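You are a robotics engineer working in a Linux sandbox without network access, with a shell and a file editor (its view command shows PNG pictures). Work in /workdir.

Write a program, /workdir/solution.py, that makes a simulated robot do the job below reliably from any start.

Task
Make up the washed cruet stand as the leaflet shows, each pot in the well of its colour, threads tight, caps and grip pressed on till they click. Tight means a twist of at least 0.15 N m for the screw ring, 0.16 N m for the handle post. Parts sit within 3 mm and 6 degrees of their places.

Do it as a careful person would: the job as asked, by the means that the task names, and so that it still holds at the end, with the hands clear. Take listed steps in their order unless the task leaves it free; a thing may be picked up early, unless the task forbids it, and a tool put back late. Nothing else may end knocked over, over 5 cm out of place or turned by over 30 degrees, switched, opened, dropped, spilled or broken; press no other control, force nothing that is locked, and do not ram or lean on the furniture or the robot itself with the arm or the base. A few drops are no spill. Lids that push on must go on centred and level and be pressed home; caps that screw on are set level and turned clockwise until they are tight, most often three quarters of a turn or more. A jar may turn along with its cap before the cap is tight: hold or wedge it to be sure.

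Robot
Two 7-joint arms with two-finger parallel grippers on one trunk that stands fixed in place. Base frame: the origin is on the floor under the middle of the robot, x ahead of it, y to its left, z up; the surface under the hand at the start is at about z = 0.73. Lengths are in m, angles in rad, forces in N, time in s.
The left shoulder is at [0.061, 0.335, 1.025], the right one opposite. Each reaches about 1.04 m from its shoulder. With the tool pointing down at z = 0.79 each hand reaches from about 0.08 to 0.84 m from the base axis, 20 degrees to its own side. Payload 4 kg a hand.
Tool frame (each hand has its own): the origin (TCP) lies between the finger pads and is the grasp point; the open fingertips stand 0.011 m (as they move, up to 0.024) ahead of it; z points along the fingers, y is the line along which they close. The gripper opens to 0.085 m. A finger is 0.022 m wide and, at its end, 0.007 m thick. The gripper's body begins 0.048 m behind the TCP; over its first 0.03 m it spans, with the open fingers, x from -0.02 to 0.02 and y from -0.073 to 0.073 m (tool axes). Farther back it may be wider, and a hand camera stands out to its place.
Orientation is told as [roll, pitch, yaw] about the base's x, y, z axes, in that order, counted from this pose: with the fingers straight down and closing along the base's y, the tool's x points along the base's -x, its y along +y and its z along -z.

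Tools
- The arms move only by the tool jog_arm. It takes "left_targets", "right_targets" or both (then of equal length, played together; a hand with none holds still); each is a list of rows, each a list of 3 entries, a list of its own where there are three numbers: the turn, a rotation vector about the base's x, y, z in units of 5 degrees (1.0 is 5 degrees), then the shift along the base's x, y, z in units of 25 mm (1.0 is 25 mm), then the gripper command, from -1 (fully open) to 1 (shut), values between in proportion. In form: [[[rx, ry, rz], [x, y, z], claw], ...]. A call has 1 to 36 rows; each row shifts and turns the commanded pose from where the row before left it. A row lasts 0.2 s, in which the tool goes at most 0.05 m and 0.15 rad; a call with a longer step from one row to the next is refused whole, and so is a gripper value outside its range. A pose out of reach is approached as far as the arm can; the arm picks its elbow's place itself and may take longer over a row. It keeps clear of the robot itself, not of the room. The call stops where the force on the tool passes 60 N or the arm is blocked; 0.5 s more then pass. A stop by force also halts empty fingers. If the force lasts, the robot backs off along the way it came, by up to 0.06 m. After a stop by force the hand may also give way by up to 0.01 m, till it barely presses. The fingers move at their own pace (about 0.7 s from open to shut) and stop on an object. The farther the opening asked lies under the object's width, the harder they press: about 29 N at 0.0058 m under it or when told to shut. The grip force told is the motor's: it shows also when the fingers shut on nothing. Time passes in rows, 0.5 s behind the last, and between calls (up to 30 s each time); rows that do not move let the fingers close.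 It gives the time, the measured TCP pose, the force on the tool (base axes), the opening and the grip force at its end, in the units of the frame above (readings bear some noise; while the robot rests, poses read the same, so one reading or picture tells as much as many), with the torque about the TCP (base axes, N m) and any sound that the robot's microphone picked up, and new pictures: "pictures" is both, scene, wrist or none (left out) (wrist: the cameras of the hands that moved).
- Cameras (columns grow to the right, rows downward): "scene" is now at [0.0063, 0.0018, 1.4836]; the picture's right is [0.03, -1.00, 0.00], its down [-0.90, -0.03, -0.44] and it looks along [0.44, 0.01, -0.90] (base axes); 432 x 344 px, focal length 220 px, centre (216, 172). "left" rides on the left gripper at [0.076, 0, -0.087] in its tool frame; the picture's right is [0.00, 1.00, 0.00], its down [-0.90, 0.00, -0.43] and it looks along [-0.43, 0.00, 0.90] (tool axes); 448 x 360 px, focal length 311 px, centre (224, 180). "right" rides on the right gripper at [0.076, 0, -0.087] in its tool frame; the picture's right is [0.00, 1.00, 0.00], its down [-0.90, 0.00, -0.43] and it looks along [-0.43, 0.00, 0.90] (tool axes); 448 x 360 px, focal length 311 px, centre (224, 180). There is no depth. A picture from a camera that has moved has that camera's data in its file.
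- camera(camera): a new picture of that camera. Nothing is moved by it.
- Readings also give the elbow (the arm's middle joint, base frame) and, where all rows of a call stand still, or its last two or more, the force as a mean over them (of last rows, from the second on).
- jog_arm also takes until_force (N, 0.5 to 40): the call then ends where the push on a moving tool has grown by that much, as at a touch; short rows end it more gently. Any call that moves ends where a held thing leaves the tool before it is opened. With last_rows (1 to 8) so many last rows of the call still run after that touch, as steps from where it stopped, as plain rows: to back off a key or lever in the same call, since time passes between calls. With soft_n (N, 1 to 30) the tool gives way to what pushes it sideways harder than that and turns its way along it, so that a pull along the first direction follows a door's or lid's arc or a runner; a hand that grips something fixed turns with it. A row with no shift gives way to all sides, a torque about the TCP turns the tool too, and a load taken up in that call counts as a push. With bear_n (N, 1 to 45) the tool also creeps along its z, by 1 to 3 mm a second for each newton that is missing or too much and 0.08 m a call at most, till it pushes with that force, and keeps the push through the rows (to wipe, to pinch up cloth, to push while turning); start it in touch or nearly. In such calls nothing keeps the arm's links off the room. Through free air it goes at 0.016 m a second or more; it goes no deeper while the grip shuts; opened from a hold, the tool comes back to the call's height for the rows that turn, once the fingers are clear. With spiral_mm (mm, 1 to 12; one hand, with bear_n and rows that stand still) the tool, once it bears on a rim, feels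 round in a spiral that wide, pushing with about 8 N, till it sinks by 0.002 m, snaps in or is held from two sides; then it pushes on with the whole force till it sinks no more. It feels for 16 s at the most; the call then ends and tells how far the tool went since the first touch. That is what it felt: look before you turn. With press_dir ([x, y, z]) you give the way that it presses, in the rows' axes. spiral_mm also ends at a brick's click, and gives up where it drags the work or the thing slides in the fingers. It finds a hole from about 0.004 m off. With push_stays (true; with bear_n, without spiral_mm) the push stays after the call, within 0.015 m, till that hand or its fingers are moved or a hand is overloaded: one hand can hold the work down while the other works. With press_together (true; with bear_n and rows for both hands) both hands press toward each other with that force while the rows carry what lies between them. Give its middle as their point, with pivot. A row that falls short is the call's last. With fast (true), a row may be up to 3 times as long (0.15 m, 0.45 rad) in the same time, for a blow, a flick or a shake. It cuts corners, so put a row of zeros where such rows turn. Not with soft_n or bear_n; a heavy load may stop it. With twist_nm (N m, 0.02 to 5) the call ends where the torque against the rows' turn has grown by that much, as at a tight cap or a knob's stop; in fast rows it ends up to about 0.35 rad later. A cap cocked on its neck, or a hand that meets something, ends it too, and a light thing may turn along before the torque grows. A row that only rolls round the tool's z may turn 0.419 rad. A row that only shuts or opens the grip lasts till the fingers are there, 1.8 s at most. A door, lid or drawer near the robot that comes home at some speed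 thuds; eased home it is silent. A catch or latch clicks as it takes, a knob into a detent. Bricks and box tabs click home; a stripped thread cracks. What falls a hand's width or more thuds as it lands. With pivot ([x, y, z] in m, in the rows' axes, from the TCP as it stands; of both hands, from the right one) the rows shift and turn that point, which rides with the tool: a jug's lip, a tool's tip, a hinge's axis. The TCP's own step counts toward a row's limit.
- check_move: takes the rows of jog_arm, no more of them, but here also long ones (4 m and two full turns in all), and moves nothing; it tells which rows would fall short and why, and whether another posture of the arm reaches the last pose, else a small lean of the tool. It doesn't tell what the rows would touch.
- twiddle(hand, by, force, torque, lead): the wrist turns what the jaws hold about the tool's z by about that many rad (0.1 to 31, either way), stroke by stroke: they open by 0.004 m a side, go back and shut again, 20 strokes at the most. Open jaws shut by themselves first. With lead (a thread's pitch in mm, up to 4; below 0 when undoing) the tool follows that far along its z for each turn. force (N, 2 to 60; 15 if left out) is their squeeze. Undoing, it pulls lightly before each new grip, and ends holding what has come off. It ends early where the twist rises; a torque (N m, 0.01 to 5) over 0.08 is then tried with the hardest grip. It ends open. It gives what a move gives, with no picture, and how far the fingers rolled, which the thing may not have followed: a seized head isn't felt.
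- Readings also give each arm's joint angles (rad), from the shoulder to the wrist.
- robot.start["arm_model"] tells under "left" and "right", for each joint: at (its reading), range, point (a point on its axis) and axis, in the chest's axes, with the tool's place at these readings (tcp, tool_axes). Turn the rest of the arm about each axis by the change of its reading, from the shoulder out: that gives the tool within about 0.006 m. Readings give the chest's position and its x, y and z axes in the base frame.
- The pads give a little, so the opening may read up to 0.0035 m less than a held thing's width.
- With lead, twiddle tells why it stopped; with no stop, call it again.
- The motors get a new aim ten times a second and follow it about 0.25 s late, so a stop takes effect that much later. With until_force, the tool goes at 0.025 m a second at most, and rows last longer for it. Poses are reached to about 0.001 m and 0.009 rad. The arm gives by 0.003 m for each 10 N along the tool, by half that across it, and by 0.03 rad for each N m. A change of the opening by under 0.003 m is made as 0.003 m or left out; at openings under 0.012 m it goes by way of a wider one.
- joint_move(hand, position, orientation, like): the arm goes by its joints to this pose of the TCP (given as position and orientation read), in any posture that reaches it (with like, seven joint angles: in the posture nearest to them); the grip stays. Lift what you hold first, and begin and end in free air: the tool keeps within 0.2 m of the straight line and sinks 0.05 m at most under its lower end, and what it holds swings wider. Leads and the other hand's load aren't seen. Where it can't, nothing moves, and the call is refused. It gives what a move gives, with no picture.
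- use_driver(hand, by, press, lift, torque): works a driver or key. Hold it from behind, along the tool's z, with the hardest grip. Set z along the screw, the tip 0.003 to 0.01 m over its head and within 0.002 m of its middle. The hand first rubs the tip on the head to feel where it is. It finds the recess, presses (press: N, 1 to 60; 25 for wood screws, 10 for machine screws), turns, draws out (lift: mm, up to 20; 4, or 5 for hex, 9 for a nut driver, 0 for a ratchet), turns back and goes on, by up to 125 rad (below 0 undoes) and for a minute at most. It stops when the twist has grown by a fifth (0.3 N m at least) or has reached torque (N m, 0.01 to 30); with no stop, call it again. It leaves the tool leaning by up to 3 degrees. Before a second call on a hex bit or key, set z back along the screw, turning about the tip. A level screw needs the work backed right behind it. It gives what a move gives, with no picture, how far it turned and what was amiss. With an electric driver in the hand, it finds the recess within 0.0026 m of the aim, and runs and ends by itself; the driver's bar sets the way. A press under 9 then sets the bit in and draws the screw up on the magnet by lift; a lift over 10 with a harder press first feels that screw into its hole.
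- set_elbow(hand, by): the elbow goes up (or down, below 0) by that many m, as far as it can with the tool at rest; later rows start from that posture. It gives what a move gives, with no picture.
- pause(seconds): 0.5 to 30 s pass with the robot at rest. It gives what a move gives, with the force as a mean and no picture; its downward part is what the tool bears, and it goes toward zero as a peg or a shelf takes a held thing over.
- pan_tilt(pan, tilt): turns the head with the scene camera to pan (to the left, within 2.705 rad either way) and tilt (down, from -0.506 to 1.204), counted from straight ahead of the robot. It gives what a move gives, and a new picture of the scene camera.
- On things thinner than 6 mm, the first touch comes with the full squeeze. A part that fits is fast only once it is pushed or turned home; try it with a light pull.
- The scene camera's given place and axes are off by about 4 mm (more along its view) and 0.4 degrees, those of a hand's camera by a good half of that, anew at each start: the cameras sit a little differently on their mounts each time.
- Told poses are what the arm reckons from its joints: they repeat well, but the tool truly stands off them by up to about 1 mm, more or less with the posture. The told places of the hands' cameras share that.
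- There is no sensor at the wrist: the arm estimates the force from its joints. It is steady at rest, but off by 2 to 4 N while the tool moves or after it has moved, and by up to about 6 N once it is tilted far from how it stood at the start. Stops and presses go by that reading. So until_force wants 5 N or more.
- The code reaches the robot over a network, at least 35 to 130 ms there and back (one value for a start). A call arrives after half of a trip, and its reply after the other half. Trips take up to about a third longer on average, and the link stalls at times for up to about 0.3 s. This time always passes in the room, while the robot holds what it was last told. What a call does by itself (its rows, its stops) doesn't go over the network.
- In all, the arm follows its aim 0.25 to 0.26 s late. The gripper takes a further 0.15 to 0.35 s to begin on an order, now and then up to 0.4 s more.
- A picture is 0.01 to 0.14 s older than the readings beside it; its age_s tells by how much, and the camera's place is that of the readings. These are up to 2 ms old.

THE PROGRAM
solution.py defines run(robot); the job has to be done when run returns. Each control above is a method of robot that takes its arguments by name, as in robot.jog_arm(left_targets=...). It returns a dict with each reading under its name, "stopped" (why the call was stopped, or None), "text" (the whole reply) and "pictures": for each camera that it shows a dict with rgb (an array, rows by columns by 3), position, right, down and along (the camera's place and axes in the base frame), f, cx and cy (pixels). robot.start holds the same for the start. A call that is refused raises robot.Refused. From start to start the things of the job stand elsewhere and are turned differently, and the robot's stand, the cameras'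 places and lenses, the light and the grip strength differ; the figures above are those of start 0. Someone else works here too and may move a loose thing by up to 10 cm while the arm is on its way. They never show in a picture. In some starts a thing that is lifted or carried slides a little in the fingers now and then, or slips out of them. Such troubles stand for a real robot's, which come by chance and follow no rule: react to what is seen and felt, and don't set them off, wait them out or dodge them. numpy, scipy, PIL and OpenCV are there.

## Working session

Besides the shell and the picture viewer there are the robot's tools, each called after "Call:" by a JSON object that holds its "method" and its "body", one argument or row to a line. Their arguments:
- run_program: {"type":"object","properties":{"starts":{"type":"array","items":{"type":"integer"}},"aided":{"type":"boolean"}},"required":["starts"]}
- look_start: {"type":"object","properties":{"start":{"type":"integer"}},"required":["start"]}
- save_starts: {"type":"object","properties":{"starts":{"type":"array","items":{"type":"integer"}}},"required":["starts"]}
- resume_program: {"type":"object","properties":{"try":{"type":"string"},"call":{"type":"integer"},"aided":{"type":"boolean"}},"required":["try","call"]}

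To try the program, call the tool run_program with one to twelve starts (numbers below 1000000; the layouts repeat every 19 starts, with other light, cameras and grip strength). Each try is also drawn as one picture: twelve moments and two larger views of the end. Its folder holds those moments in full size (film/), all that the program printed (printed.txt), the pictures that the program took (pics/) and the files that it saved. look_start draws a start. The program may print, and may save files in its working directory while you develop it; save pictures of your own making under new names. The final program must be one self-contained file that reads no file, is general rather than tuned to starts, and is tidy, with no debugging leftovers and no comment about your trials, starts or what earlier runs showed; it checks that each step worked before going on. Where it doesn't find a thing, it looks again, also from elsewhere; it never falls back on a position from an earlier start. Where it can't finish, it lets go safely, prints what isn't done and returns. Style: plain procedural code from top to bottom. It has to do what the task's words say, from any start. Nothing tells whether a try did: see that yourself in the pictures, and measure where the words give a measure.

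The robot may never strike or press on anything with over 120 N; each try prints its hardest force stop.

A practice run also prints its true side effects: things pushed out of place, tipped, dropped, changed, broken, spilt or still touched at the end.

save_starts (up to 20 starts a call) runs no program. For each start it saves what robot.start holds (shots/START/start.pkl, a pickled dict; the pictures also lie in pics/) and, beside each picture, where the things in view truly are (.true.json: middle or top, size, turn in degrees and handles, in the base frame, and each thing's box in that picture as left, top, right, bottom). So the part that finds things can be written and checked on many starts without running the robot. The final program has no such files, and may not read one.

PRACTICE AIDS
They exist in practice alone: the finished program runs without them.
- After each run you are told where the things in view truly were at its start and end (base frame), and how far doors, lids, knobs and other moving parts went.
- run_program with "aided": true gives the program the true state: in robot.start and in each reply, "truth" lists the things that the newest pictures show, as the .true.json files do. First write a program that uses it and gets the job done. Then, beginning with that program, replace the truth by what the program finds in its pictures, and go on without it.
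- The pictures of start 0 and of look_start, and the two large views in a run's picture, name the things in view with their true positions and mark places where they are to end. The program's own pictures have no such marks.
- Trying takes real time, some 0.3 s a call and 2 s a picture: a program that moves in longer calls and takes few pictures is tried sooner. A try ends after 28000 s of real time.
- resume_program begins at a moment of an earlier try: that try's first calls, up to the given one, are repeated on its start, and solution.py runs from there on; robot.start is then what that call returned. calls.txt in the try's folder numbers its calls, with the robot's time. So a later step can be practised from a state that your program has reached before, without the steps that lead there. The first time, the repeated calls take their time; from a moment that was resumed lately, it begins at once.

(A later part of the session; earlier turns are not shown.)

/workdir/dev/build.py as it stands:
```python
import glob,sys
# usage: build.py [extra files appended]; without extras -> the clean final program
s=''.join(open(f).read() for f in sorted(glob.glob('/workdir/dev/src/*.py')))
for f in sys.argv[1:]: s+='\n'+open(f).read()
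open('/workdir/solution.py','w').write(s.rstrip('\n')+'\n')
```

Call:
{"method": "run_program", "body": {
  "starts": [150,151,152,153,154,155,156,157,158,159,160,161]
}}

```text
start 150: the program ran to its end; ended at 1428 s after 489 calls; force stops 0; side effects: none; picture: runs/032_start150/film.png
truly, at the start (base frame, m): cruet tray middle [0.47, 0.04, 0.755], turned -90.0 degrees; brown cruet middle [0.6, 0.235, 0.783], turned 151.0 degrees; green cruet middle [0.587, 0.356, 0.783], turned 34.0 degrees; white shaker middle [0.563, -0.272, 0.771], turned 73.0 degrees; sifter middle [0.623, -0.313, 0.745], turned 44.0 degrees; blue shaker middle [0.678, -0.209, 0.75], turned -87.0 degrees; sifter middle [0.339, -0.074, 0.745], turned -128.0 degrees; red chilli pot middle [0.385, 0.496, 0.76], turned 152.0 degrees; steel liner middle [0.611, 0.513, 0.761], turned 41.0 degrees; red lid middle [0.378, 0.411, 0.752], turned 77.0 degrees; yellow toothpick pot middle [0.356, -0.404, 0.768], turned -81.0 degrees; dust cap middle [0.602, 0.073, 0.757], turned -143.0 degrees; dust cap middle [0.615, 0.158, 0.757], turned -151.0 degrees; screw ring middle [0.294, 0.068, 0.748], turned -13.0 degrees; screw ring middle [0.466, -0.265, 0.748], turned 153.0 degrees; yellow cap middle [0.535, -0.398, 0.745], turned -103.0 degrees
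truly, at the end (base frame, m): cruet tray middle [0.471, 0.041, 0.755], turned -90.0 degrees; brown cruet middle [0.512, 0.125, 0.801], turned 151.0 degrees; green cruet middle [0.511, -0.044, 0.801], turned 33.0 degrees; white shaker middle [0.431, 0.15, 0.789], turned 123.0 degrees; blue shaker middle [0.431, 0.081, 0.789], turned -79.0 degrees; sifter middle [0.431, 0.08, 0.822], turned -65.0 degrees; red chilli pot middle [0.431, -0.063, 0.778], turned 151.0 degrees; steel liner middle [0.431, -0.063, 0.787], turned 93.0 degrees; red lid middle [0.43, -0.063, 0.82], turned 77.0 degrees; yellow toothpick pot middle [0.431, 0.011, 0.786], turned 10.0 degrees; dust cap middle [0.511, -0.044, 0.855], turned -143.0 degrees; dust cap middle [0.512, 0.125, 0.855], turned -152.0 degrees; screw ring middle [0.431, 0.081, 0.823], turned 38.0 degrees; screw ring middle [0.431, 0.15, 0.823], turned -156.0 degrees; yellow cap middle [0.431, 0.011, 0.814], turned -13.0 degrees; handle post middle [0.511, 0.041, 0.83], turned -91.0 degrees
trouble: the shaker is not where it was taken to be
trouble: the shaker is not where it was taken to be
trouble: the shaker is not where it was taken to be
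trouble: the shaker is not where it was taken to be
trouble: the shaker is not where it was taken to be
trouble: the shaker is not where it was taken to be
trouble: the shaker needs another hold
the cruet stand is made up

start 151: the program ran to its end; ended at 1361 s after 472 calls; force stops 0; side effects: none; picture: runs/032_start151/film.png
truly, at the start (base frame, m): cruet tray middle [0.42, -0.06, 0.755], turned -90.0 degrees; brown cruet middle [0.547, 0.142, 0.783], turned 37.0 degrees; green cruet middle [0.565, 0.236, 0.783], turned 35.0 degrees; pourer middle [0.403, 0.392, 0.754], turned -33.0 degrees; white shaker middle [0.379, -0.507, 0.771], turned 111.0 degrees; sifter middle [0.232, -0.214, 0.745], turned 4.0 degrees; blue shaker middle [0.481, -0.312, 0.771], turned -169.0 degrees; sifter middle [0.263, -0.146, 0.745], turned 51.0 degrees; red chilli pot middle [0.459, 0.134, 0.76], turned -67.0 degrees; steel liner middle [0.237, 0.221, 0.764], turned 141.0 degrees; red lid middle [0.265, 0.064, 0.752], turned -14.0 degrees; yellow toothpick pot middle [0.44, -0.256, 0.768], turned -173.0 degrees; dust cap middle [0.238, 0.438, 0.747], turned 7.0 degrees; dust cap middle [0.246, 0.309, 0.757], turned 140.0 degrees; screw ring middle [0.299, -0.043, 0.748], turned 126.0 degrees; screw ring middle [0.583, -0.329, 0.746], turned 117.0 degrees
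truly, at the end (base frame, m): cruet tray middle [0.421, -0.06, 0.755], turned -90.0 degrees; brown cruet middle [0.461, 0.025, 0.801], turned 37.0 degrees; green cruet middle [0.46, -0.145, 0.801], turned 35.0 degrees; white shaker middle [0.381, 0.049, 0.789], turned 178.0 degrees; sifter middle [0.381, 0.049, 0.822], turned 72.0 degrees; blue shaker middle [0.382, -0.022, 0.789], turned -104.0 degrees; sifter middle [0.382, -0.022, 0.822], turned 135.0 degrees; red chilli pot middle [0.382, -0.164, 0.778], turned -48.0 degrees; steel liner middle [0.382, -0.164, 0.787], turned 140.0 degrees; red lid middle [0.382, -0.164, 0.82], turned -15.0 degrees; yellow toothpick pot middle [0.382, -0.09, 0.786], turned -145.0 degrees; dust cap middle [0.461, 0.025, 0.855], turned 170.0 degrees; dust cap middle [0.46, -0.145, 0.855], turned 137.0 degrees; screw ring middle [0.382, -0.022, 0.823], turned -170.0 degrees; screw ring middle [0.381, 0.049, 0.823], turned -147.0 degrees; yellow cap middle [0.382, -0.09, 0.814], turned -62.0 degrees
trouble: the toothpick pot needs another hold
trouble: the toothpick pot needs another hold
trouble: the dust cap needs another hold
trouble: the left hand fell short
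trouble: the left hand fell short
trouble: the left hand fell short
the cruet stand is made up

start 152: the program ran to its end; ended at 1336 s after 445 calls; force stops 0; side effects: none; picture: runs/032_start152/film.png
truly, at the start (base frame, m): cruet tray middle [0.47, -0.01, 0.755], turned -90.0 degrees; brown cruet middle [0.326, 0.097, 0.783], turned -77.0 degrees; pourer middle [0.51, 0.257, 0.754], turned -16.0 degrees; green cruet middle [0.368, 0.298, 0.783], turned -173.0 degrees; white shaker middle [0.667, -0.353, 0.75], turned 86.0 degrees; sifter middle [0.347, -0.209, 0.745], turned -110.0 degrees; blue shaker middle [0.301, -0.309, 0.771], turned -134.0 degrees; sifter middle [0.632, -0.412, 0.742], turned -39.0 degrees; red chilli pot middle [0.514, 0.44, 0.76], turned 0.0 degrees; steel liner middle [0.539, 0.197, 0.764], turned 94.0 degrees; red lid middle [0.349, 0.461, 0.749], turned -16.0 degrees; yellow toothpick pot middle [0.366, -0.312, 0.768], turned -85.0 degrees; dust cap middle [0.598, 0.395, 0.757], turned 85.0 degrees; dust cap middle [0.283, 0.398, 0.757], turned -118.0 degrees; screw ring middle [0.283, -0.231, 0.748], turned 131.0 degrees; screw ring middle [0.474, -0.444, 0.748], turned 18.0 degrees
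truly, at the end (base frame, m): cruet tray middle [0.472, -0.009, 0.755], turned -90.0 degrees; brown cruet middle [0.512, 0.076, 0.801], turned -77.0 degrees; green cruet middle [0.512, -0.095, 0.801], turned -173.0 degrees; white shaker middle [0.432, 0.099, 0.789], turned -156.0 degrees; blue shaker middle [0.432, 0.03, 0.789], turned -80.0 degrees; red chilli pot middle [0.432, -0.113, 0.778], turned 1.0 degrees; steel liner middle [0.432, -0.114, 0.787], turned 93.0 degrees; red lid middle [0.433, -0.114, 0.82], turned -47.0 degrees; yellow toothpick pot middle [0.432, -0.039, 0.786], turned -86.0 degrees; dust cap middle [0.512, -0.095, 0.855], turned 85.0 degrees; dust cap middle [0.512, 0.076, 0.855], turned -121.0 degrees; screw ring middle [0.432, 0.03, 0.823], turned -141.0 degrees; screw ring middle [0.432, 0.099, 0.823], turned 141.0 degrees; yellow cap middle [0.432, -0.039, 0.814], turned 29.0 degrees; handle post middle [0.512, -0.009, 0.83], turned -89.0 degrees; wooden grip middle [0.512, -0.009, 0.91], turned -150.0 degrees
trouble: the liner needs another hold
the cruet stand is made up

start 153: the program ran to its end; ended at 1353 s after 451 calls; force stops 0; side effects: none; picture: runs/032_start153/film.png
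truly, at the start (base frame, m): cruet tray middle [0.624, -0.025, 0.755], turned -75.0 degrees; brown cruet middle [0.502, 0.272, 0.783], turned 67.0 degrees; green cruet middle [0.671, 0.231, 0.783], turned 119.0 degrees; pourer middle [0.395, 0.252, 0.754], turned -178.0 degrees; white shaker middle [0.425, -0.125, 0.771], turned -114.0 degrees; sifter middle [0.382, -0.239, 0.745], turned 167.0 degrees; blue shaker middle [0.391, -0.368, 0.771], turned -162.0 degrees; sifter middle [0.481, -0.24, 0.745], turned 12.0 degrees; red chilli pot middle [0.722, 0.393, 0.76], turned -171.0 degrees; steel liner middle [0.674, 0.306, 0.764], turned 113.0 degrees; red lid middle [0.495, 0.445, 0.752], turned 33.0 degrees; yellow toothpick pot middle [0.635, -0.464, 0.768], turned -39.0 degrees; dust cap middle [0.615, 0.437, 0.757], turned -90.0 degrees; dust cap middle [0.416, 0.081, 0.757], turned 43.0 degrees; screw ring middle [0.649, -0.29, 0.748], turned 51.0 degrees; screw ring middle [0.57, -0.478, 0.746], turned 0.0 degrees
truly, at the end (base frame, m): cruet tray middle [0.625, -0.025, 0.755], turned -75.0 degrees; brown cruet middle [0.643, 0.068, 0.801], turned 87.0 degrees; green cruet middle [0.686, -0.096, 0.801], turned 118.0 degrees; white shaker middle [0.559, 0.07, 0.789], turned -30.0 degrees; blue shaker middle [0.577, 0.003, 0.789], turned -47.0 degrees; red chilli pot middle [0.613, -0.135, 0.778], turned 69.0 degrees; red lid middle [0.613, -0.135, 0.82], turned 1.0 degrees; yellow toothpick pot middle [0.595, -0.064, 0.786], turned -39.0 degrees; dust cap middle [0.643, 0.068, 0.855], turned -120.0 degrees; dust cap middle [0.686, -0.096, 0.855], turned 43.0 degrees; screw ring middle [0.577, 0.003, 0.823], turned 135.0 degrees; screw ring middle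 [0.559, 0.07, 0.823], turned 63.0 degrees; yellow cap middle [0.595, -0.064, 0.814], turned 137.0 degrees; handle post middle [0.664, -0.014, 0.83], turned -87.0 degrees; wooden grip middle [0.664, -0.014, 0.91], turned -115.0 degrees
trouble: the cruet needs another hold
trouble: the cruet needs another hold
the cruet stand is made up

start 154: the program ran to its end; ended at 1218 s after 413 calls; force stops 0; side effects: none; picture: runs/032_start154/film.png
truly, at the start (base frame, m): cruet tray middle [0.479, -0.069, 0.755], turned -95.0 degrees; brown cruet middle [0.578, 0.203, 0.783], turned -14.0 degrees; pourer middle [0.569, 0.134, 0.754], turned 143.0 degrees; green cruet middle [0.47, 0.397, 0.783], turned -85.0 degrees; pourer middle [0.482, 0.34, 0.754], turned -78.0 degrees; white shaker middle [0.5, -0.444, 0.771], turned -113.0 degrees; sifter middle [0.386, -0.516, 0.745], turned -34.0 degrees; blue shaker middle [0.602, -0.467, 0.771], turned -19.0 degrees; sifter middle [0.622, -0.287, 0.745], turned -4.0 degrees; red chilli pot middle [0.569, 0.356, 0.76], turned -84.0 degrees; steel liner middle [0.317, 0.388, 0.764], turned 74.0 degrees; red lid middle [0.351, 0.289, 0.752], turned 143.0 degrees; yellow toothpick pot middle [0.612, -0.112, 0.768], turned 36.0 degrees; dust cap middle [0.519, 0.132, 0.757], turned -174.0 degrees; dust cap middle [0.293, 0.138, 0.757], turned 105.0 degrees; screw ring middle [0.327, -0.123, 0.748], turned -131.0 degrees
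truly, at the end (base frame, m): cruet tray middle [0.479, -0.069, 0.755], turned -95.0 degrees; brown cruet middle [0.528, 0.012, 0.801], turned -14.0 degrees; green cruet middle [0.511, -0.158, 0.801], turned -85.0 degrees; white shaker middle [0.45, 0.043, 0.789], turned -46.0 degrees; blue shaker middle [0.444, -0.027, 0.789], turned 41.0 degrees; sifter middle [0.444, -0.027, 0.822], turned 90.0 degrees; red chilli pot middle [0.43, -0.169, 0.778], turned -89.0 degrees; steel liner middle [0.431, -0.168, 0.787], turned 63.0 degrees; red lid middle [0.431, -0.167, 0.82], turned 143.0 degrees; yellow toothpick pot middle [0.437, -0.095, 0.786], turned 37.0 degrees; dust cap middle [0.511, -0.158, 0.855], turned -173.0 degrees; dust cap middle [0.528, 0.012, 0.855], turned 100.0 degrees; screw ring middle [0.444, -0.027, 0.823], turned -75.0 degrees; screw ring middle [0.45, 0.043, 0.823], turned 146.0 degrees; yellow cap middle [0.437, -0.095, 0.814], turned 168.0 degrees; handle post middle [0.519, -0.073, 0.83], turned -90.0 degrees
trouble: the chilli pot needs another hold
trouble: the left hand was stopped: stopped in row 5 (left hand): the held thing left the tool; the commanded pose is now the measured one
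trouble: the liner needs another hold
trouble: the dust cap needs another hold
the cruet stand is made up

start 155: the program ran to its end; ended at 1336 s after 458 calls; force stops 0; side effects: none; picture: runs/032_start155/film.png
truly, at the start (base frame, m): cruet tray middle [0.47, -0.06, 0.755], turned -90.0 degrees; brown cruet middle [0.381, 0.21, 0.783], turned 35.0 degrees; green cruet middle [0.43, 0.467, 0.753], turned 1.0 degrees; white shaker middle [0.603, -0.174, 0.771], turned -60.0 degrees; sifter middle [0.62, -0.424, 0.745], turned -57.0 degrees; blue shaker middle [0.462, -0.268, 0.771], turned 103.0 degrees; sifter middle [0.335, -0.109, 0.745], turned 24.0 degrees; red chilli pot middle [0.538, 0.305, 0.76], turned -48.0 degrees; steel liner middle [0.461, 0.248, 0.764], turned 179.0 degrees; red lid middle [0.361, 0.41, 0.749], turned 136.0 degrees; yellow toothpick pot middle [0.556, -0.567, 0.747], turned 6.0 degrees; dust cap middle [0.357, 0.314, 0.757], turned 43.0 degrees; dust cap middle [0.284, 0.165, 0.757], turned 81.0 degrees; screw ring middle [0.5, -0.405, 0.748], turned -110.0 degrees; screw ring middle [0.356, -0.36, 0.748], turned 144.0 degrees; yellow cap middle [0.279, -0.209, 0.745], turned -176.0 degrees
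truly, at the end (base frame, m): cruet tray middle [0.472, -0.059, 0.755], turned -91.0 degrees; brown cruet middle [0.513, 0.026, 0.801], turned 35.0 degrees; green cruet middle [0.512, -0.145, 0.801], turned -43.0 degrees; white shaker middle [0.433, 0.05, 0.789], turned 8.0 degrees; blue shaker middle [0.432, -0.02, 0.789], turned 159.0 degrees; sifter middle [0.432, -0.02, 0.822], turned 97.0 degrees; red chilli pot middle [0.432, -0.163, 0.778], turned -99.0 degrees; steel liner middle [0.432, -0.162, 0.787], turned 169.0 degrees; red lid middle [0.431, -0.162, 0.82], turned 88.0 degrees; yellow toothpick pot middle [0.432, -0.088, 0.786], turned 175.0 degrees; dust cap middle [0.513, 0.026, 0.855], turned 43.0 degrees; dust cap middle [0.512, -0.145, 0.855], turned 81.0 degrees; screw ring middle [0.433, 0.05, 0.823], turned -53.0 degrees; screw ring middle [0.432, -0.02, 0.823], turned -164.0 degrees; yellow cap middle [0.432, -0.088, 0.814], turned -166.0 degrees; handle post middle [0.512, -0.059, 0.83], turned -91.0 degrees
trouble: the toothpick pot needs another hold
the cruet stand is made up

start 156: the program ran to its end; ended at 1428 s after 487 calls; force stops 0; side effects: none; picture: runs/032_start156/film.png
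truly, at the start (base frame, m): cruet tray middle [0.437, 0.164, 0.755], turned 94.0 degrees; brown cruet middle [0.484, 0.571, 0.783], turned -9.0 degrees; green cruet middle [0.504, 0.479, 0.783], turned -119.0 degrees; pourer middle [0.571, 0.283, 0.754], turned 129.0 degrees; white shaker middle [0.624, -0.249, 0.75], turned 86.0 degrees; sifter middle [0.434, -0.028, 0.745], turned 82.0 degrees; blue shaker middle [0.327, -0.082, 0.771], turned -165.0 degrees; sifter middle [0.296, -0.274, 0.745], turned -135.0 degrees; red chilli pot middle [0.43, 0.373, 0.76], turned 129.0 degrees; steel liner middle [0.279, 0.299, 0.764], turned 159.0 degrees; red lid middle [0.268, 0.516, 0.752], turned 25.0 degrees; yellow toothpick pot middle [0.539, -0.359, 0.747], turned 180.0 degrees; dust cap middle [0.281, 0.227, 0.757], turned 28.0 degrees; dust cap middle [0.358, 0.589, 0.757], turned 67.0 degrees; screw ring middle [0.263, 0.138, 0.748], turned 155.0 degrees; screw ring middle [0.42, -0.193, 0.748], turned -147.0 degrees
truly, at the end (base frame, m): cruet tray middle [0.437, 0.165, 0.755], turned 94.0 degrees; brown cruet middle [0.403, 0.077, 0.801], turned -7.0 degrees; green cruet middle [0.392, 0.248, 0.801], turned -115.0 degrees; white shaker middle [0.484, 0.061, 0.789], turned 151.0 degrees; sifter middle [0.48, 0.131, 0.822], turned 143.0 degrees; blue shaker middle [0.48, 0.131, 0.789], turned -102.0 degrees; red chilli pot middle [0.47, 0.271, 0.778], turned 72.0 degrees; steel liner middle [0.471, 0.27, 0.787], turned 159.0 degrees; red lid middle [0.47, 0.271, 0.82], turned 6.0 degrees; yellow toothpick pot middle [0.476, 0.198, 0.786], turned -161.0 degrees; dust cap middle [0.392, 0.248, 0.855], turned 28.0 degrees; dust cap middle [0.403, 0.077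, 0.855], turned 20.0 degrees; screw ring middle [0.48, 0.131, 0.823], turned -173.0 degrees; screw ring middle [0.484, 0.061, 0.823], turned -92.0 degrees; handle post middle [0.397, 0.162, 0.83], turned -87.0 degrees; wooden grip middle [0.397, 0.162, 0.91], turned -4.0 degrees
trouble: the left hand was stopped: stopped in row 8 (left hand): the held thing left the tool; the commanded pose is now the measured one
trouble: the chilli pot needs another hold
the cruet stand is made up

start 157: the program ran to its end; ended at 1338 s after 440 calls; force stops 0; side effects: none; picture: runs/032_start157/film.png
truly, at the start (base frame, m): cruet tray middle [0.557, 0.078, 0.755], turned -25.0 degrees; brown cruet middle [0.515, 0.267, 0.783], turned -3.0 degrees; pourer middle [0.599, 0.449, 0.754], turned 41.0 degrees; green cruet middle [0.687, 0.33, 0.783], turned -115.0 degrees; pourer middle [0.377, 0.441, 0.754], turned 167.0 degrees; white shaker middle [0.59, -0.153, 0.771], turned -177.0 degrees; sifter middle [0.733, -0.389, 0.742], turned -160.0 degrees; blue shaker middle [0.501, -0.411, 0.771], turned -61.0 degrees; sifter middle [0.597, -0.429, 0.741], turned -166.0 degrees; red chilli pot middle [0.679, 0.463, 0.76], turned -80.0 degrees; steel liner middle [0.539, 0.476, 0.764], turned 68.0 degrees; red lid middle [0.529, 0.361, 0.752], turned 85.0 degrees; yellow toothpick pot middle [0.66, -0.106, 0.768], turned -20.0 degrees; dust cap middle [0.433, 0.286, 0.757], turned -48.0 degrees; dust cap middle [0.44, 0.378, 0.757], turned 117.0 degrees; screw ring middle [0.409, -0.363, 0.748], turned -12.0 degrees
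truly, at the end (base frame, m): cruet tray middle [0.557, 0.077, 0.755], turned -26.0 degrees; brown cruet middle [0.498, 0.151, 0.801], turned -14.0 degrees; green cruet middle [0.652, 0.076, 0.801], turned -115.0 degrees; white shaker middle [0.442, 0.089, 0.789], turned -105.0 degrees; sifter middle [0.506, 0.059, 0.822], turned -135.0 degrees; blue shaker middle [0.506, 0.059, 0.789], turned 36.0 degrees; sifter middle [0.442, 0.089, 0.822], turned -88.0 degrees; red chilli pot middle [0.634, -0.004, 0.778], turned -70.0 degrees; steel liner middle [0.635, -0.004, 0.787], turned 52.0 degrees; red lid middle [0.634, -0.004, 0.82], turned 85.0 degrees; yellow toothpick pot middle [0.567, 0.028, 0.786], turned -10.0 degrees; dust cap middle [0.652, 0.076, 0.855], turned -67.0 degrees; dust cap middle [0.498, 0.151, 0.855], turned 118.0 degrees; screw ring middle [0.442, 0.089, 0.823], turned 28.0 degrees; screw ring middle [0.506, 0.059, 0.823], turned -113.0 degrees; yellow cap middle [0.567, 0.028, 0.814], turned 36.0 degrees
trouble: the sifter needs another hold
trouble: the sifter needs another hold
trouble: the sifter needs another hold
trouble: the sifter is not where it was taken to be
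trouble: the sifter needs another hold
the cruet stand is made up

start 158: the program ran to its end; ended at 341 s after 159 calls; force stops 0; side effects: none; picture: runs/032_start158/film.png
truly, at the start (base frame, m): cruet tray middle [0.47, 0.04, 0.755], turned -90.0 degrees; brown cruet middle [0.416, 0.486, 0.783], turned -169.0 degrees; pourer middle [0.453, 0.387, 0.754], turned 120.0 degrees; green cruet middle [0.692, 0.389, 0.753], turned 87.0 degrees; pourer middle [0.589, 0.091, 0.754], turned -149.0 degrees; white shaker middle [0.615, -0.139, 0.771], turned 81.0 degrees; sifter middle [0.483, -0.426, 0.742], turned -174.0 degrees; blue shaker middle [0.623, -0.226, 0.771], turned 176.0 degrees; sifter middle [0.534, -0.406, 0.745], turned 121.0 degrees; red chilli pot middle [0.562, 0.498, 0.76], turned -173.0 degrees; steel liner middle [0.351, 0.322, 0.764], turned -40.0 degrees; red lid middle [0.415, 0.255, 0.752], turned -2.0 degrees; yellow toothpick pot middle [0.596, -0.016, 0.768], turned -2.0 degrees; dust cap middle [0.309, 0.089, 0.757], turned -149.0 degrees; dust cap middle [0.286, 0.281, 0.757], turned 107.0 degrees; screw ring middle [0.53, -0.259, 0.748], turned 111.0 degrees
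truly, at the end (base frame, m): cruet tray middle [0.493, 0.03, 0.755], turned -92.0 degrees; brown cruet middle [0.416, 0.486, 0.783], turned -169.0 degrees; pourer middle [0.453, 0.387, 0.754], turned 120.0 degrees; green cruet middle [0.692, 0.389, 0.753], turned 87.0 degrees; pourer middle [0.591, 0.091, 0.754], turned -149.0 degrees; white shaker middle [0.615, -0.139, 0.771], turned 81.0 degrees; sifter middle [0.483, -0.426, 0.742], turned -174.0 degrees; blue shaker middle [0.623, -0.226, 0.771], turned 176.0 degrees; sifter middle [0.534, -0.406, 0.745], turned 121.0 degrees; red chilli pot middle [0.562, 0.498, 0.76], turned -173.0 degrees; steel liner middle [0.351, 0.322, 0.764], turned -40.0 degrees; red lid middle [0.415, 0.255, 0.752], turned -2.0 degrees; yellow toothpick pot middle [0.596, -0.016, 0.768], turned -2.0 degrees; dust cap middle [0.309, 0.089, 0.757], turned -149.0 degrees; dust cap middle [0.286, 0.281, 0.757], turned 107.0 degrees; screw ring middle [0.53, -0.259, 0.748], turned 111.0 degrees
trouble: the right hand fell short
trouble: the right hand fell short
trouble: the right hand fell short
trouble: the right hand fell short
trouble: the right hand fell short
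trouble: the right hand fell short
trouble: the right hand fell short
trouble: the right hand fell short
trouble: the right hand fell short
trouble: the right hand fell short
trouble: the right hand fell short
trouble: the right hand fell short
trouble: the right hand fell short
trouble: the right hand fell short
trouble: the right hand fell short
trouble: the right hand fell short
not done: the steel post for the stud spot
not done: the green cruet for the green spot
not done: the brown cruet for the brown spot
not done: the blue shaker for the blue spot
not done: the white shaker for the white spot
not done: the red chilli pot for the red spot
not done: the yellow toothpick pot for the yellow spot
not done: the steel liner for the red spot
not done: the steel pourer for the green spot
not done: the steel pourer for the brown spot
not done: the steel sifter for the blue spot
not done: the steel sifter for the white spot
not done: the black ring for the blue spot
not done: the black ring for the white spot
not done: the red dust cap for the green spot
not done: the red dust cap for the brown spot
not done: the brown grip for the stud spot
not done: the red lid for the red spot
not done: the yellow cap for the yellow spot

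start 159: the program ran to its end; ended at 1141 s after 391 calls; force stops 0; side effects: none; picture: runs/032_start159/film.png
truly, at the start (base frame, m): cruet tray middle [0.42, 0.09, 0.755], turned -90.0 degrees; brown cruet middle [0.291, 0.088, 0.783], turned 159.0 degrees; pourer middle [0.511, 0.32, 0.754], turned 77.0 degrees; green cruet middle [0.51, 0.39, 0.783], turned -90.0 degrees; white shaker middle [0.275, -0.133, 0.771], turned -109.0 degrees; sifter middle [0.41, -0.24, 0.745], turned 145.0 degrees; blue shaker middle [0.245, -0.201, 0.771], turned 111.0 degrees; sifter middle [0.346, -0.162, 0.745], turned 167.0 degrees; red chilli pot middle [0.464, 0.481, 0.76], turned 116.0 degrees; steel liner middle [0.381, 0.507, 0.764], turned -13.0 degrees; red lid middle [0.289, 0.315, 0.752], turned 1.0 degrees; yellow toothpick pot middle [0.547, -0.292, 0.768], turned 178.0 degrees; dust cap middle [0.269, 0.202, 0.757], turned -133.0 degrees; dust cap middle [0.232, 0.524, 0.757], turned -92.0 degrees; screw ring middle [0.261, -0.03, 0.748], turned -139.0 degrees; screw ring middle [0.329, -0.352, 0.748], turned 126.0 degrees
truly, at the end (base frame, m): cruet tray middle [0.421, 0.09, 0.755], turned -90.0 degrees; brown cruet middle [0.46, 0.175, 0.801], turned 157.0 degrees; green cruet middle [0.46, 0.005, 0.801], turned -90.0 degrees; white shaker middle [0.381, 0.199, 0.789], turned -37.0 degrees; sifter middle [0.382, 0.199, 0.822], turned -143.0 degrees; blue shaker middle [0.382, 0.128, 0.789], turned 175.0 degrees; sifter middle [0.382, 0.129, 0.822], turned -129.0 degrees; red chilli pot middle [0.381, -0.014, 0.778], turned 116.0 degrees; steel liner middle [0.381, -0.013, 0.787], turned -72.0 degrees; red lid middle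 [0.381, -0.014, 0.82], turned 2.0 degrees; yellow toothpick pot middle [0.381, 0.06, 0.786], turned -161.0 degrees; dust cap middle [0.46, 0.005, 0.855], turned -133.0 degrees; dust cap middle [0.46, 0.175, 0.855], turned -95.0 degrees; screw ring middle [0.382, 0.128, 0.823], turned -86.0 degrees; screw ring middle [0.381, 0.199, 0.823], turned -118.0 degrees; yellow cap middle [0.381, 0.06, 0.814], turned 27.0 degrees
the cruet stand is made up

start 160: the program ran to its end; ended at 1143 s after 387 calls; force stops 0; side effects: none; picture: runs/032_start160/film.png
truly, at the start (base frame, m): cruet tray middle [0.42, -0.01, 0.755], turned -90.0 degrees; brown cruet middle [0.315, 0.272, 0.783], turned 72.0 degrees; green cruet middle [0.559, 0.313, 0.783], turned 70.0 degrees; white shaker middle [0.57, -0.344, 0.771], turned 82.0 degrees; sifter middle [0.55, -0.097, 0.745], turned -11.0 degrees; blue shaker middle [0.555, -0.469, 0.771], turned -163.0 degrees; sifter middle [0.324, -0.302, 0.745], turned -122.0 degrees; red chilli pot middle [0.446, 0.365, 0.76], turned -1.0 degrees; steel liner middle [0.407, 0.252, 0.764], turned 81.0 degrees; red lid middle [0.337, 0.187, 0.752], turned -112.0 degrees; yellow toothpick pot middle [0.368, -0.466, 0.768], turned -106.0 degrees; dust cap middle [0.392, 0.449, 0.757], turned -107.0 degrees; dust cap middle [0.353, 0.395, 0.757], turned 98.0 degrees; screw ring middle [0.55, -0.277, 0.748], turned -87.0 degrees; screw ring middle [0.302, -0.116, 0.748], turned 175.0 degrees; yellow cap middle [0.277, -0.184, 0.745], turned -68.0 degrees
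truly, at the end (base frame, m): cruet tray middle [0.421, -0.01, 0.755], turned -90.0 degrees; brown cruet middle [0.461, 0.076, 0.801], turned 71.0 degrees; green cruet middle [0.46, -0.095, 0.801], turned 72.0 degrees; white shaker middle [0.381, 0.099, 0.789], turned 145.0 degrees; sifter middle [0.382, 0.029, 0.822], turned 57.0 degrees; blue shaker middle [0.381, 0.028, 0.789], turned -110.0 degrees; red chilli pot middle [0.38, -0.113, 0.778], turned -1.0 degrees; steel liner middle [0.381, -0.112, 0.787], turned 80.0 degrees; red lid middle [0.381, -0.113, 0.82], turned -111.0 degrees; yellow toothpick pot middle [0.381, -0.04, 0.786], turned -14.0 degrees; dust cap middle [0.461, 0.076, 0.855], turned -107.0 degrees; dust cap middle [0.46, -0.095, 0.855], turned 97.0 degrees; screw ring middle [0.381, 0.099, 0.823], turned 19.0 degrees; screw ring middle [0.381, 0.028, 0.823], turned -133.0 degrees; yellow cap middle [0.381, -0.04, 0.814], turned -10.0 degrees; handle post middle [0.461, -0.01, 0.83], turned -90.0 degrees
the cruet stand is made up

start 161: the program ran to its end; ended at 1415 s after 479 calls; force stops 0; side effects: none; picture: runs/032_start161/film.png
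truly, at the start (base frame, m): cruet tray middle [0.295, 0.096, 0.755], turned -89.0 degrees; brown cruet middle [0.465, 0.498, 0.783], turned -7.0 degrees; pourer middle [0.548, -0.055, 0.754], turned 0.0 degrees; green cruet middle [0.456, 0.417, 0.783], turned 87.0 degrees; pourer middle [0.562, 0.062, 0.754], turned -107.0 degrees; white shaker middle [0.547, -0.118, 0.771], turned -19.0 degrees; sifter middle [0.418, -0.316, 0.745], turned -105.0 degrees; blue shaker middle [0.39, -0.157, 0.771], turned 6.0 degrees; sifter middle [0.239, -0.104, 0.745], turned -1.0 degrees; red chilli pot middle [0.589, 0.398, 0.757], turned 161.0 degrees; steel liner middle [0.251, 0.511, 0.762], turned 53.0 degrees; red lid middle [0.33, 0.51, 0.749], turned -117.0 degrees; yellow toothpick pot middle [0.318, -0.173, 0.768], turned -4.0 degrees; dust cap middle [0.547, 0.488, 0.757], turned 158.0 degrees; dust cap middle [0.32, 0.305, 0.757], turned 8.0 degrees; screw ring middle [0.374, -0.413, 0.748], turned 108.0 degrees
truly, at the end (base frame, m): cruet tray middle [0.295, 0.096, 0.755], turned -89.0 degrees; brown cruet middle [0.334, 0.181, 0.801], turned -15.0 degrees; green cruet middle [0.337, 0.011, 0.801], turned 87.0 degrees; white shaker middle [0.254, 0.204, 0.789], turned 54.0 degrees; blue shaker middle [0.256, 0.133, 0.789], turned 62.0 degrees; red chilli pot middle [0.258, -0.009, 0.778], turned 131.0 degrees; steel liner middle [0.258, -0.01, 0.787], turned 17.0 degrees; red lid middle [0.258, -0.009, 0.82], turned -157.0 degrees; yellow toothpick pot middle [0.256, 0.065, 0.786], turned -11.0 degrees; dust cap middle [0.334, 0.181, 0.855], turned 161.0 degrees; dust cap middle [0.337, 0.011, 0.855], turned 9.0 degrees; screw ring middle [0.254, 0.204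, 0.823], turned -179.0 degrees; screw ring middle [0.256, 0.133, 0.823], turned -122.0 degrees; yellow cap middle [0.256, 0.065, 0.814], turned -87.0 degrees; handle post middle [0.335, 0.096, 0.83], turned -83.0 degrees; wooden grip middle [0.335, 0.096, 0.91], turned -27.0 degrees
trouble: the sifter needs another hold
trouble: the sifter has been moved
trouble: the ring does not show between the fingers
the cruet stand is made up
```

```bash
cd /workdir; wc -l runs/032_start158/calls.txt; sed -n 28,75p runs/032_start158/calls.txt | cut -c1-260; ls runs/032_start158/pics | head -70 | tr '\n' ' '
```

```text
159 runs/032_start158/calls.txt
28 107.5 s jog_arm
29 111.2 s jog_arm
30 113.4 s jog_arm
31 115.1 s jog_arm
32 116.3 s jog_arm
33 118.4 s jog_arm
34 128.0 s jog_arm
35 129.8 s jog_arm
36 130.9 s jog_arm
37 131.9 s joint_move
38 132.9 s jog_arm
39 136.0 s jog_arm
40 138.7 s jog_arm
41 140.0 s jog_arm
42 143.7 s jog_arm
43 144.8 s jog_arm
44 145.8 s joint_move
45 146.8 s jog_arm
46 149.1 s jog_arm
47 150.1 s jog_arm
48 151.4 s jog_arm
49 154.0 s jog_arm
50 155.2 s jog_arm
51 156.2 s joint_move
52 157.3 s jog_arm
53 159.9 s jog_arm
54 161.0 s jog_arm
55 162.2 s jog_arm
56 164.8 s jog_arm
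57 165.9 s jog_arm
58 166.9 s joint_move
59 168.0 s jog_arm
60 170.4 s jog_arm
61 171.5 s jog_arm
62 172.7 s jog_arm
63 175.2 s jog_arm
64 176.4 s jog_arm
65 177.4 s joint_move
66 178.4 s jog_arm
67 180.8 s jog_arm
68 181.9 s jog_arm
69 183.1 s jog_arm
70 185.7 s jog_arm
71 186.9 s jog_arm
72 187.9 s joint_move
73 188.9 s jog_arm
74 192.0 s jog_arm
75 193.1 s jog_arm
000_left.json 000_left.png 000_right.json 000_right.png 000_scene.json 000_scene.png 008_scene.json 008_scene.png 009_left.json 009_left.png 011_left.json 011_left.png 012_left.json 012_left.png 013_left.json 013_left.png 015_left.json 015_left.png 016_left.json 016_left.png 018_left.json 018_left.png 020_right.json 020_right.png 022_right.json 022_right.png 023_right.json 023_right.png 024_right.json 024_right.png 026_right.json 026_right.png 027_right.json 027_right.png 031_right.json 031_right.png 032_right.json 032_right.png 034_right.json 034_right.png 036_right.json 036_right.png 040_right.json 040_right.png 041_right.json 041_right.png 048_right.json 048_right.png 051_right.json 051_right.png 052_right.json 052_right.png 054_right.json 054_right.png 056_right.json 056_right.png 060_right.json 060_right.png 065_right.json 065_right.png 068_right.json 068_right.png 073_right.json 073_right.png 076_right.json 076_right.png 081_right.json 081_right.png 084_right.json 084_right.png 
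```

View /workdir/runs/032_start158/film.png

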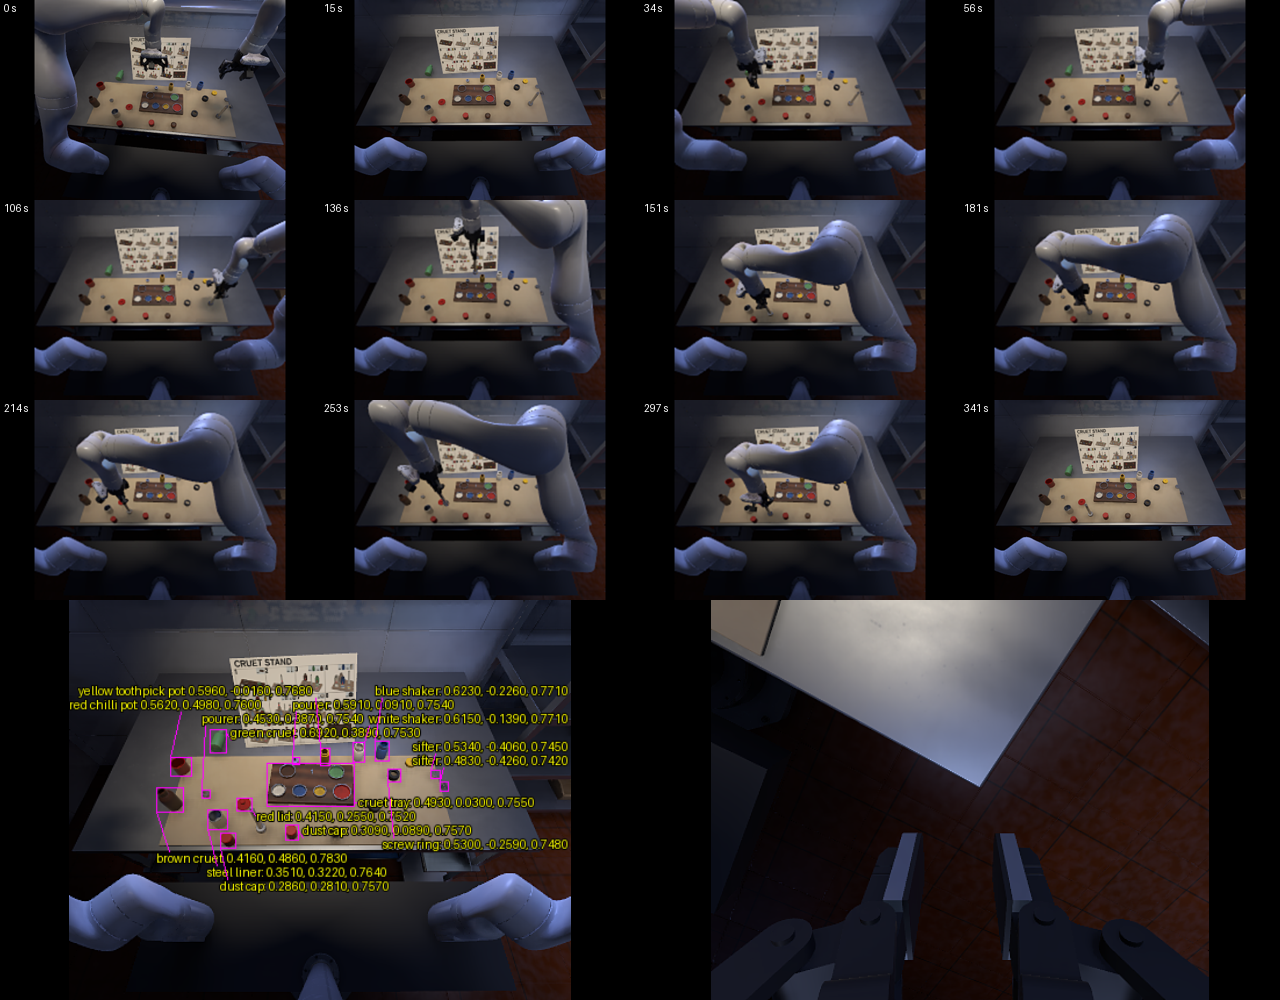

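```bash
cd /workdir; python3 dev/build.py dev/dbg.py; tail -3 solution.py | cut -c1-100
```

```text
_ms=make_step
def make_step(job,step):
    log('STEP',step.colour,step.shape,step.spot); return _ms(job,step)
```

Call:
{"method": "run_program", "body": {
  "starts": [158,150,151],
  "aided": true
}}

```text
start 158: the program ran to its end; ended at 1264 s after 420 calls; force stops 0; side effects: none; picture: runs/033_start158/film.png
truly, at the start (base frame, m): cruet tray middle [0.47, 0.04, 0.755], turned -90.0 degrees; brown cruet middle [0.416, 0.486, 0.783], turned -169.0 degrees; pourer middle [0.453, 0.387, 0.754], turned 120.0 degrees; green cruet middle [0.692, 0.389, 0.753], turned 87.0 degrees; pourer middle [0.589, 0.091, 0.754], turned -149.0 degrees; white shaker middle [0.615, -0.139, 0.771], turned 81.0 degrees; sifter middle [0.483, -0.426, 0.742], turned -174.0 degrees; blue shaker middle [0.623, -0.226, 0.771], turned 176.0 degrees; sifter middle [0.534, -0.406, 0.745], turned 121.0 degrees; red chilli pot middle [0.562, 0.498, 0.76], turned -173.0 degrees; steel liner middle [0.351, 0.322, 0.764], turned -40.0 degrees; red lid middle [0.415, 0.255, 0.752], turned -2.0 degrees; yellow toothpick pot middle [0.596, -0.016, 0.768], turned -2.0 degrees; dust cap middle [0.309, 0.089, 0.757], turned -149.0 degrees; dust cap middle [0.286, 0.281, 0.757], turned 107.0 degrees; screw ring middle [0.53, -0.259, 0.748], turned 111.0 degrees
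truly, at the end (base frame, m): cruet tray middle [0.471, 0.041, 0.755], turned -92.0 degrees; brown cruet middle [0.514, 0.125, 0.801], turned -166.0 degrees; pourer middle [0.515, 0.125, 0.852], turned 119.0 degrees; green cruet middle [0.509, -0.046, 0.801], turned 8.0 degrees; pourer middle [0.509, -0.046, 0.852], turned -149.0 degrees; white shaker middle [0.434, 0.15, 0.789], turned 154.0 degrees; sifter middle [0.434, 0.15, 0.822], turned 20.0 degrees; blue shaker middle [0.433, 0.08, 0.789], turned -88.0 degrees; sifter middle [0.433, 0.08, 0.822], turned -128.0 degrees; red chilli pot middle [0.429, -0.062, 0.778], turned 117.0 degrees; steel liner middle [0.429, -0.062, 0.787], turned -35.0 degrees; red lid middle [0.429, -0.062, 0.82], turned -2.0 degrees; yellow toothpick pot middle [0.43, 0.012, 0.786], turned -3.0 degrees; dust cap middle [0.509, -0.046, 0.855], turned -150.0 degrees; dust cap middle [0.514, 0.125, 0.855], turned 108.0 degrees; screw ring middle [0.434, 0.15, 0.823], turned 163.0 degrees
the cruet stand is made up

start 150: the program ran to its end; ended at 1309 s after 441 calls; force stops 0; side effects: none; picture: runs/033_start150/film.png
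truly, at the start (base frame, m): cruet tray middle [0.47, 0.04, 0.755], turned -90.0 degrees; brown cruet middle [0.6, 0.235, 0.783], turned 151.0 degrees; green cruet middle [0.587, 0.356, 0.783], turned 34.0 degrees; white shaker middle [0.563, -0.272, 0.771], turned 73.0 degrees; sifter middle [0.623, -0.313, 0.745], turned 44.0 degrees; blue shaker middle [0.678, -0.209, 0.75], turned -87.0 degrees; sifter middle [0.339, -0.074, 0.745], turned -128.0 degrees; red chilli pot middle [0.385, 0.496, 0.76], turned 152.0 degrees; steel liner middle [0.611, 0.513, 0.761], turned 41.0 degrees; red lid middle [0.378, 0.411, 0.752], turned 77.0 degrees; yellow toothpick pot middle [0.356, -0.404, 0.768], turned -81.0 degrees; dust cap middle [0.602, 0.073, 0.757], turned -143.0 degrees; dust cap middle [0.615, 0.158, 0.757], turned -151.0 degrees; screw ring middle [0.294, 0.068, 0.748], turned -13.0 degrees; screw ring middle [0.466, -0.265, 0.748], turned 153.0 degrees; yellow cap middle [0.535, -0.398, 0.745], turned -103.0 degrees
truly, at the end (base frame, m): cruet tray middle [0.471, 0.041, 0.755], turned -90.0 degrees; brown cruet middle [0.511, 0.126, 0.801], turned 151.0 degrees; green cruet middle [0.51, -0.045, 0.801], turned 34.0 degrees; white shaker middle [0.432, 0.15, 0.789], turned 126.0 degrees; blue shaker middle [0.431, 0.081, 0.789], turned -13.0 degrees; sifter middle [0.431, 0.08, 0.822], turned -69.0 degrees; red chilli pot middle [0.431, -0.063, 0.778], turned 91.0 degrees; steel liner middle [0.431, -0.063, 0.787], turned 102.0 degrees; red lid middle [0.43, -0.062, 0.82], turned 76.0 degrees; yellow toothpick pot middle [0.43, 0.011, 0.786], turned -120.0 degrees; dust cap middle [0.51, -0.045, 0.855], turned -143.0 degrees; dust cap middle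 [0.511, 0.126, 0.855], turned -151.0 degrees; screw ring middle [0.431, 0.081, 0.823], turned 35.0 degrees; screw ring middle [0.432, 0.15, 0.823], turned -154.0 degrees; yellow cap middle [0.43, 0.011, 0.814], turned -13.0 degrees; handle post middle [0.511, 0.041, 0.83], turned -90.0 degrees
trouble: the shaker is not where it was taken to be
trouble: the toothpick pot needs another hold
the cruet stand is made up

start 151: the program ran to its end; ended at 1406 s after 482 calls; force stops 0; side effects: none; picture: runs/033_start151/film.png
truly, at the start (base frame, m): cruet tray middle [0.42, -0.06, 0.755], turned -90.0 degrees; brown cruet middle [0.547, 0.142, 0.783], turned 37.0 degrees; green cruet middle [0.565, 0.236, 0.783], turned 35.0 degrees; pourer middle [0.403, 0.392, 0.754], turned -33.0 degrees; white shaker middle [0.379, -0.507, 0.771], turned 111.0 degrees; sifter middle [0.232, -0.214, 0.745], turned 4.0 degrees; blue shaker middle [0.481, -0.312, 0.771], turned -169.0 degrees; sifter middle [0.263, -0.146, 0.745], turned 51.0 degrees; red chilli pot middle [0.459, 0.134, 0.76], turned -67.0 degrees; steel liner middle [0.237, 0.221, 0.764], turned 141.0 degrees; red lid middle [0.265, 0.064, 0.752], turned -14.0 degrees; yellow toothpick pot middle [0.44, -0.256, 0.768], turned -173.0 degrees; dust cap middle [0.238, 0.438, 0.747], turned 7.0 degrees; dust cap middle [0.246, 0.309, 0.757], turned 140.0 degrees; screw ring middle [0.299, -0.043, 0.748], turned 126.0 degrees; screw ring middle [0.583, -0.329, 0.746], turned 117.0 degrees
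truly, at the end (base frame, m): cruet tray middle [0.421, -0.06, 0.755], turned -90.0 degrees; brown cruet middle [0.461, 0.024, 0.801], turned 38.0 degrees; green cruet middle [0.46, -0.145, 0.801], turned 35.0 degrees; white shaker middle [0.381, 0.049, 0.789], turned -157.0 degrees; sifter middle [0.382, 0.049, 0.822], turned 65.0 degrees; blue shaker middle [0.382, -0.022, 0.789], turned -93.0 degrees; sifter middle [0.382, -0.022, 0.822], turned 108.0 degrees; red chilli pot middle [0.38, -0.163, 0.778], turned -38.0 degrees; steel liner middle [0.381, -0.163, 0.787], turned 140.0 degrees; red lid middle [0.38, -0.163, 0.82], turned -15.0 degrees; yellow toothpick pot middle [0.381, -0.089, 0.786], turned 178.0 degrees; dust cap middle [0.461, 0.024, 0.855], turned 172.0 degrees; dust cap middle [0.46, -0.145, 0.855], turned 137.0 degrees; screw ring middle [0.382, -0.022, 0.823], turned -174.0 degrees; screw ring middle [0.381, 0.049, 0.823], turned -150.0 degrees; yellow cap middle [0.381, -0.089, 0.814], turned -64.0 degrees
trouble: the right hand was stopped: stopped in row 5 (right hand): the held thing left the tool; the commanded pose is now the measured one
trouble: the shaker is not where it was taken to be
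trouble: the dust cap needs another hold
the cruet stand is made up
```

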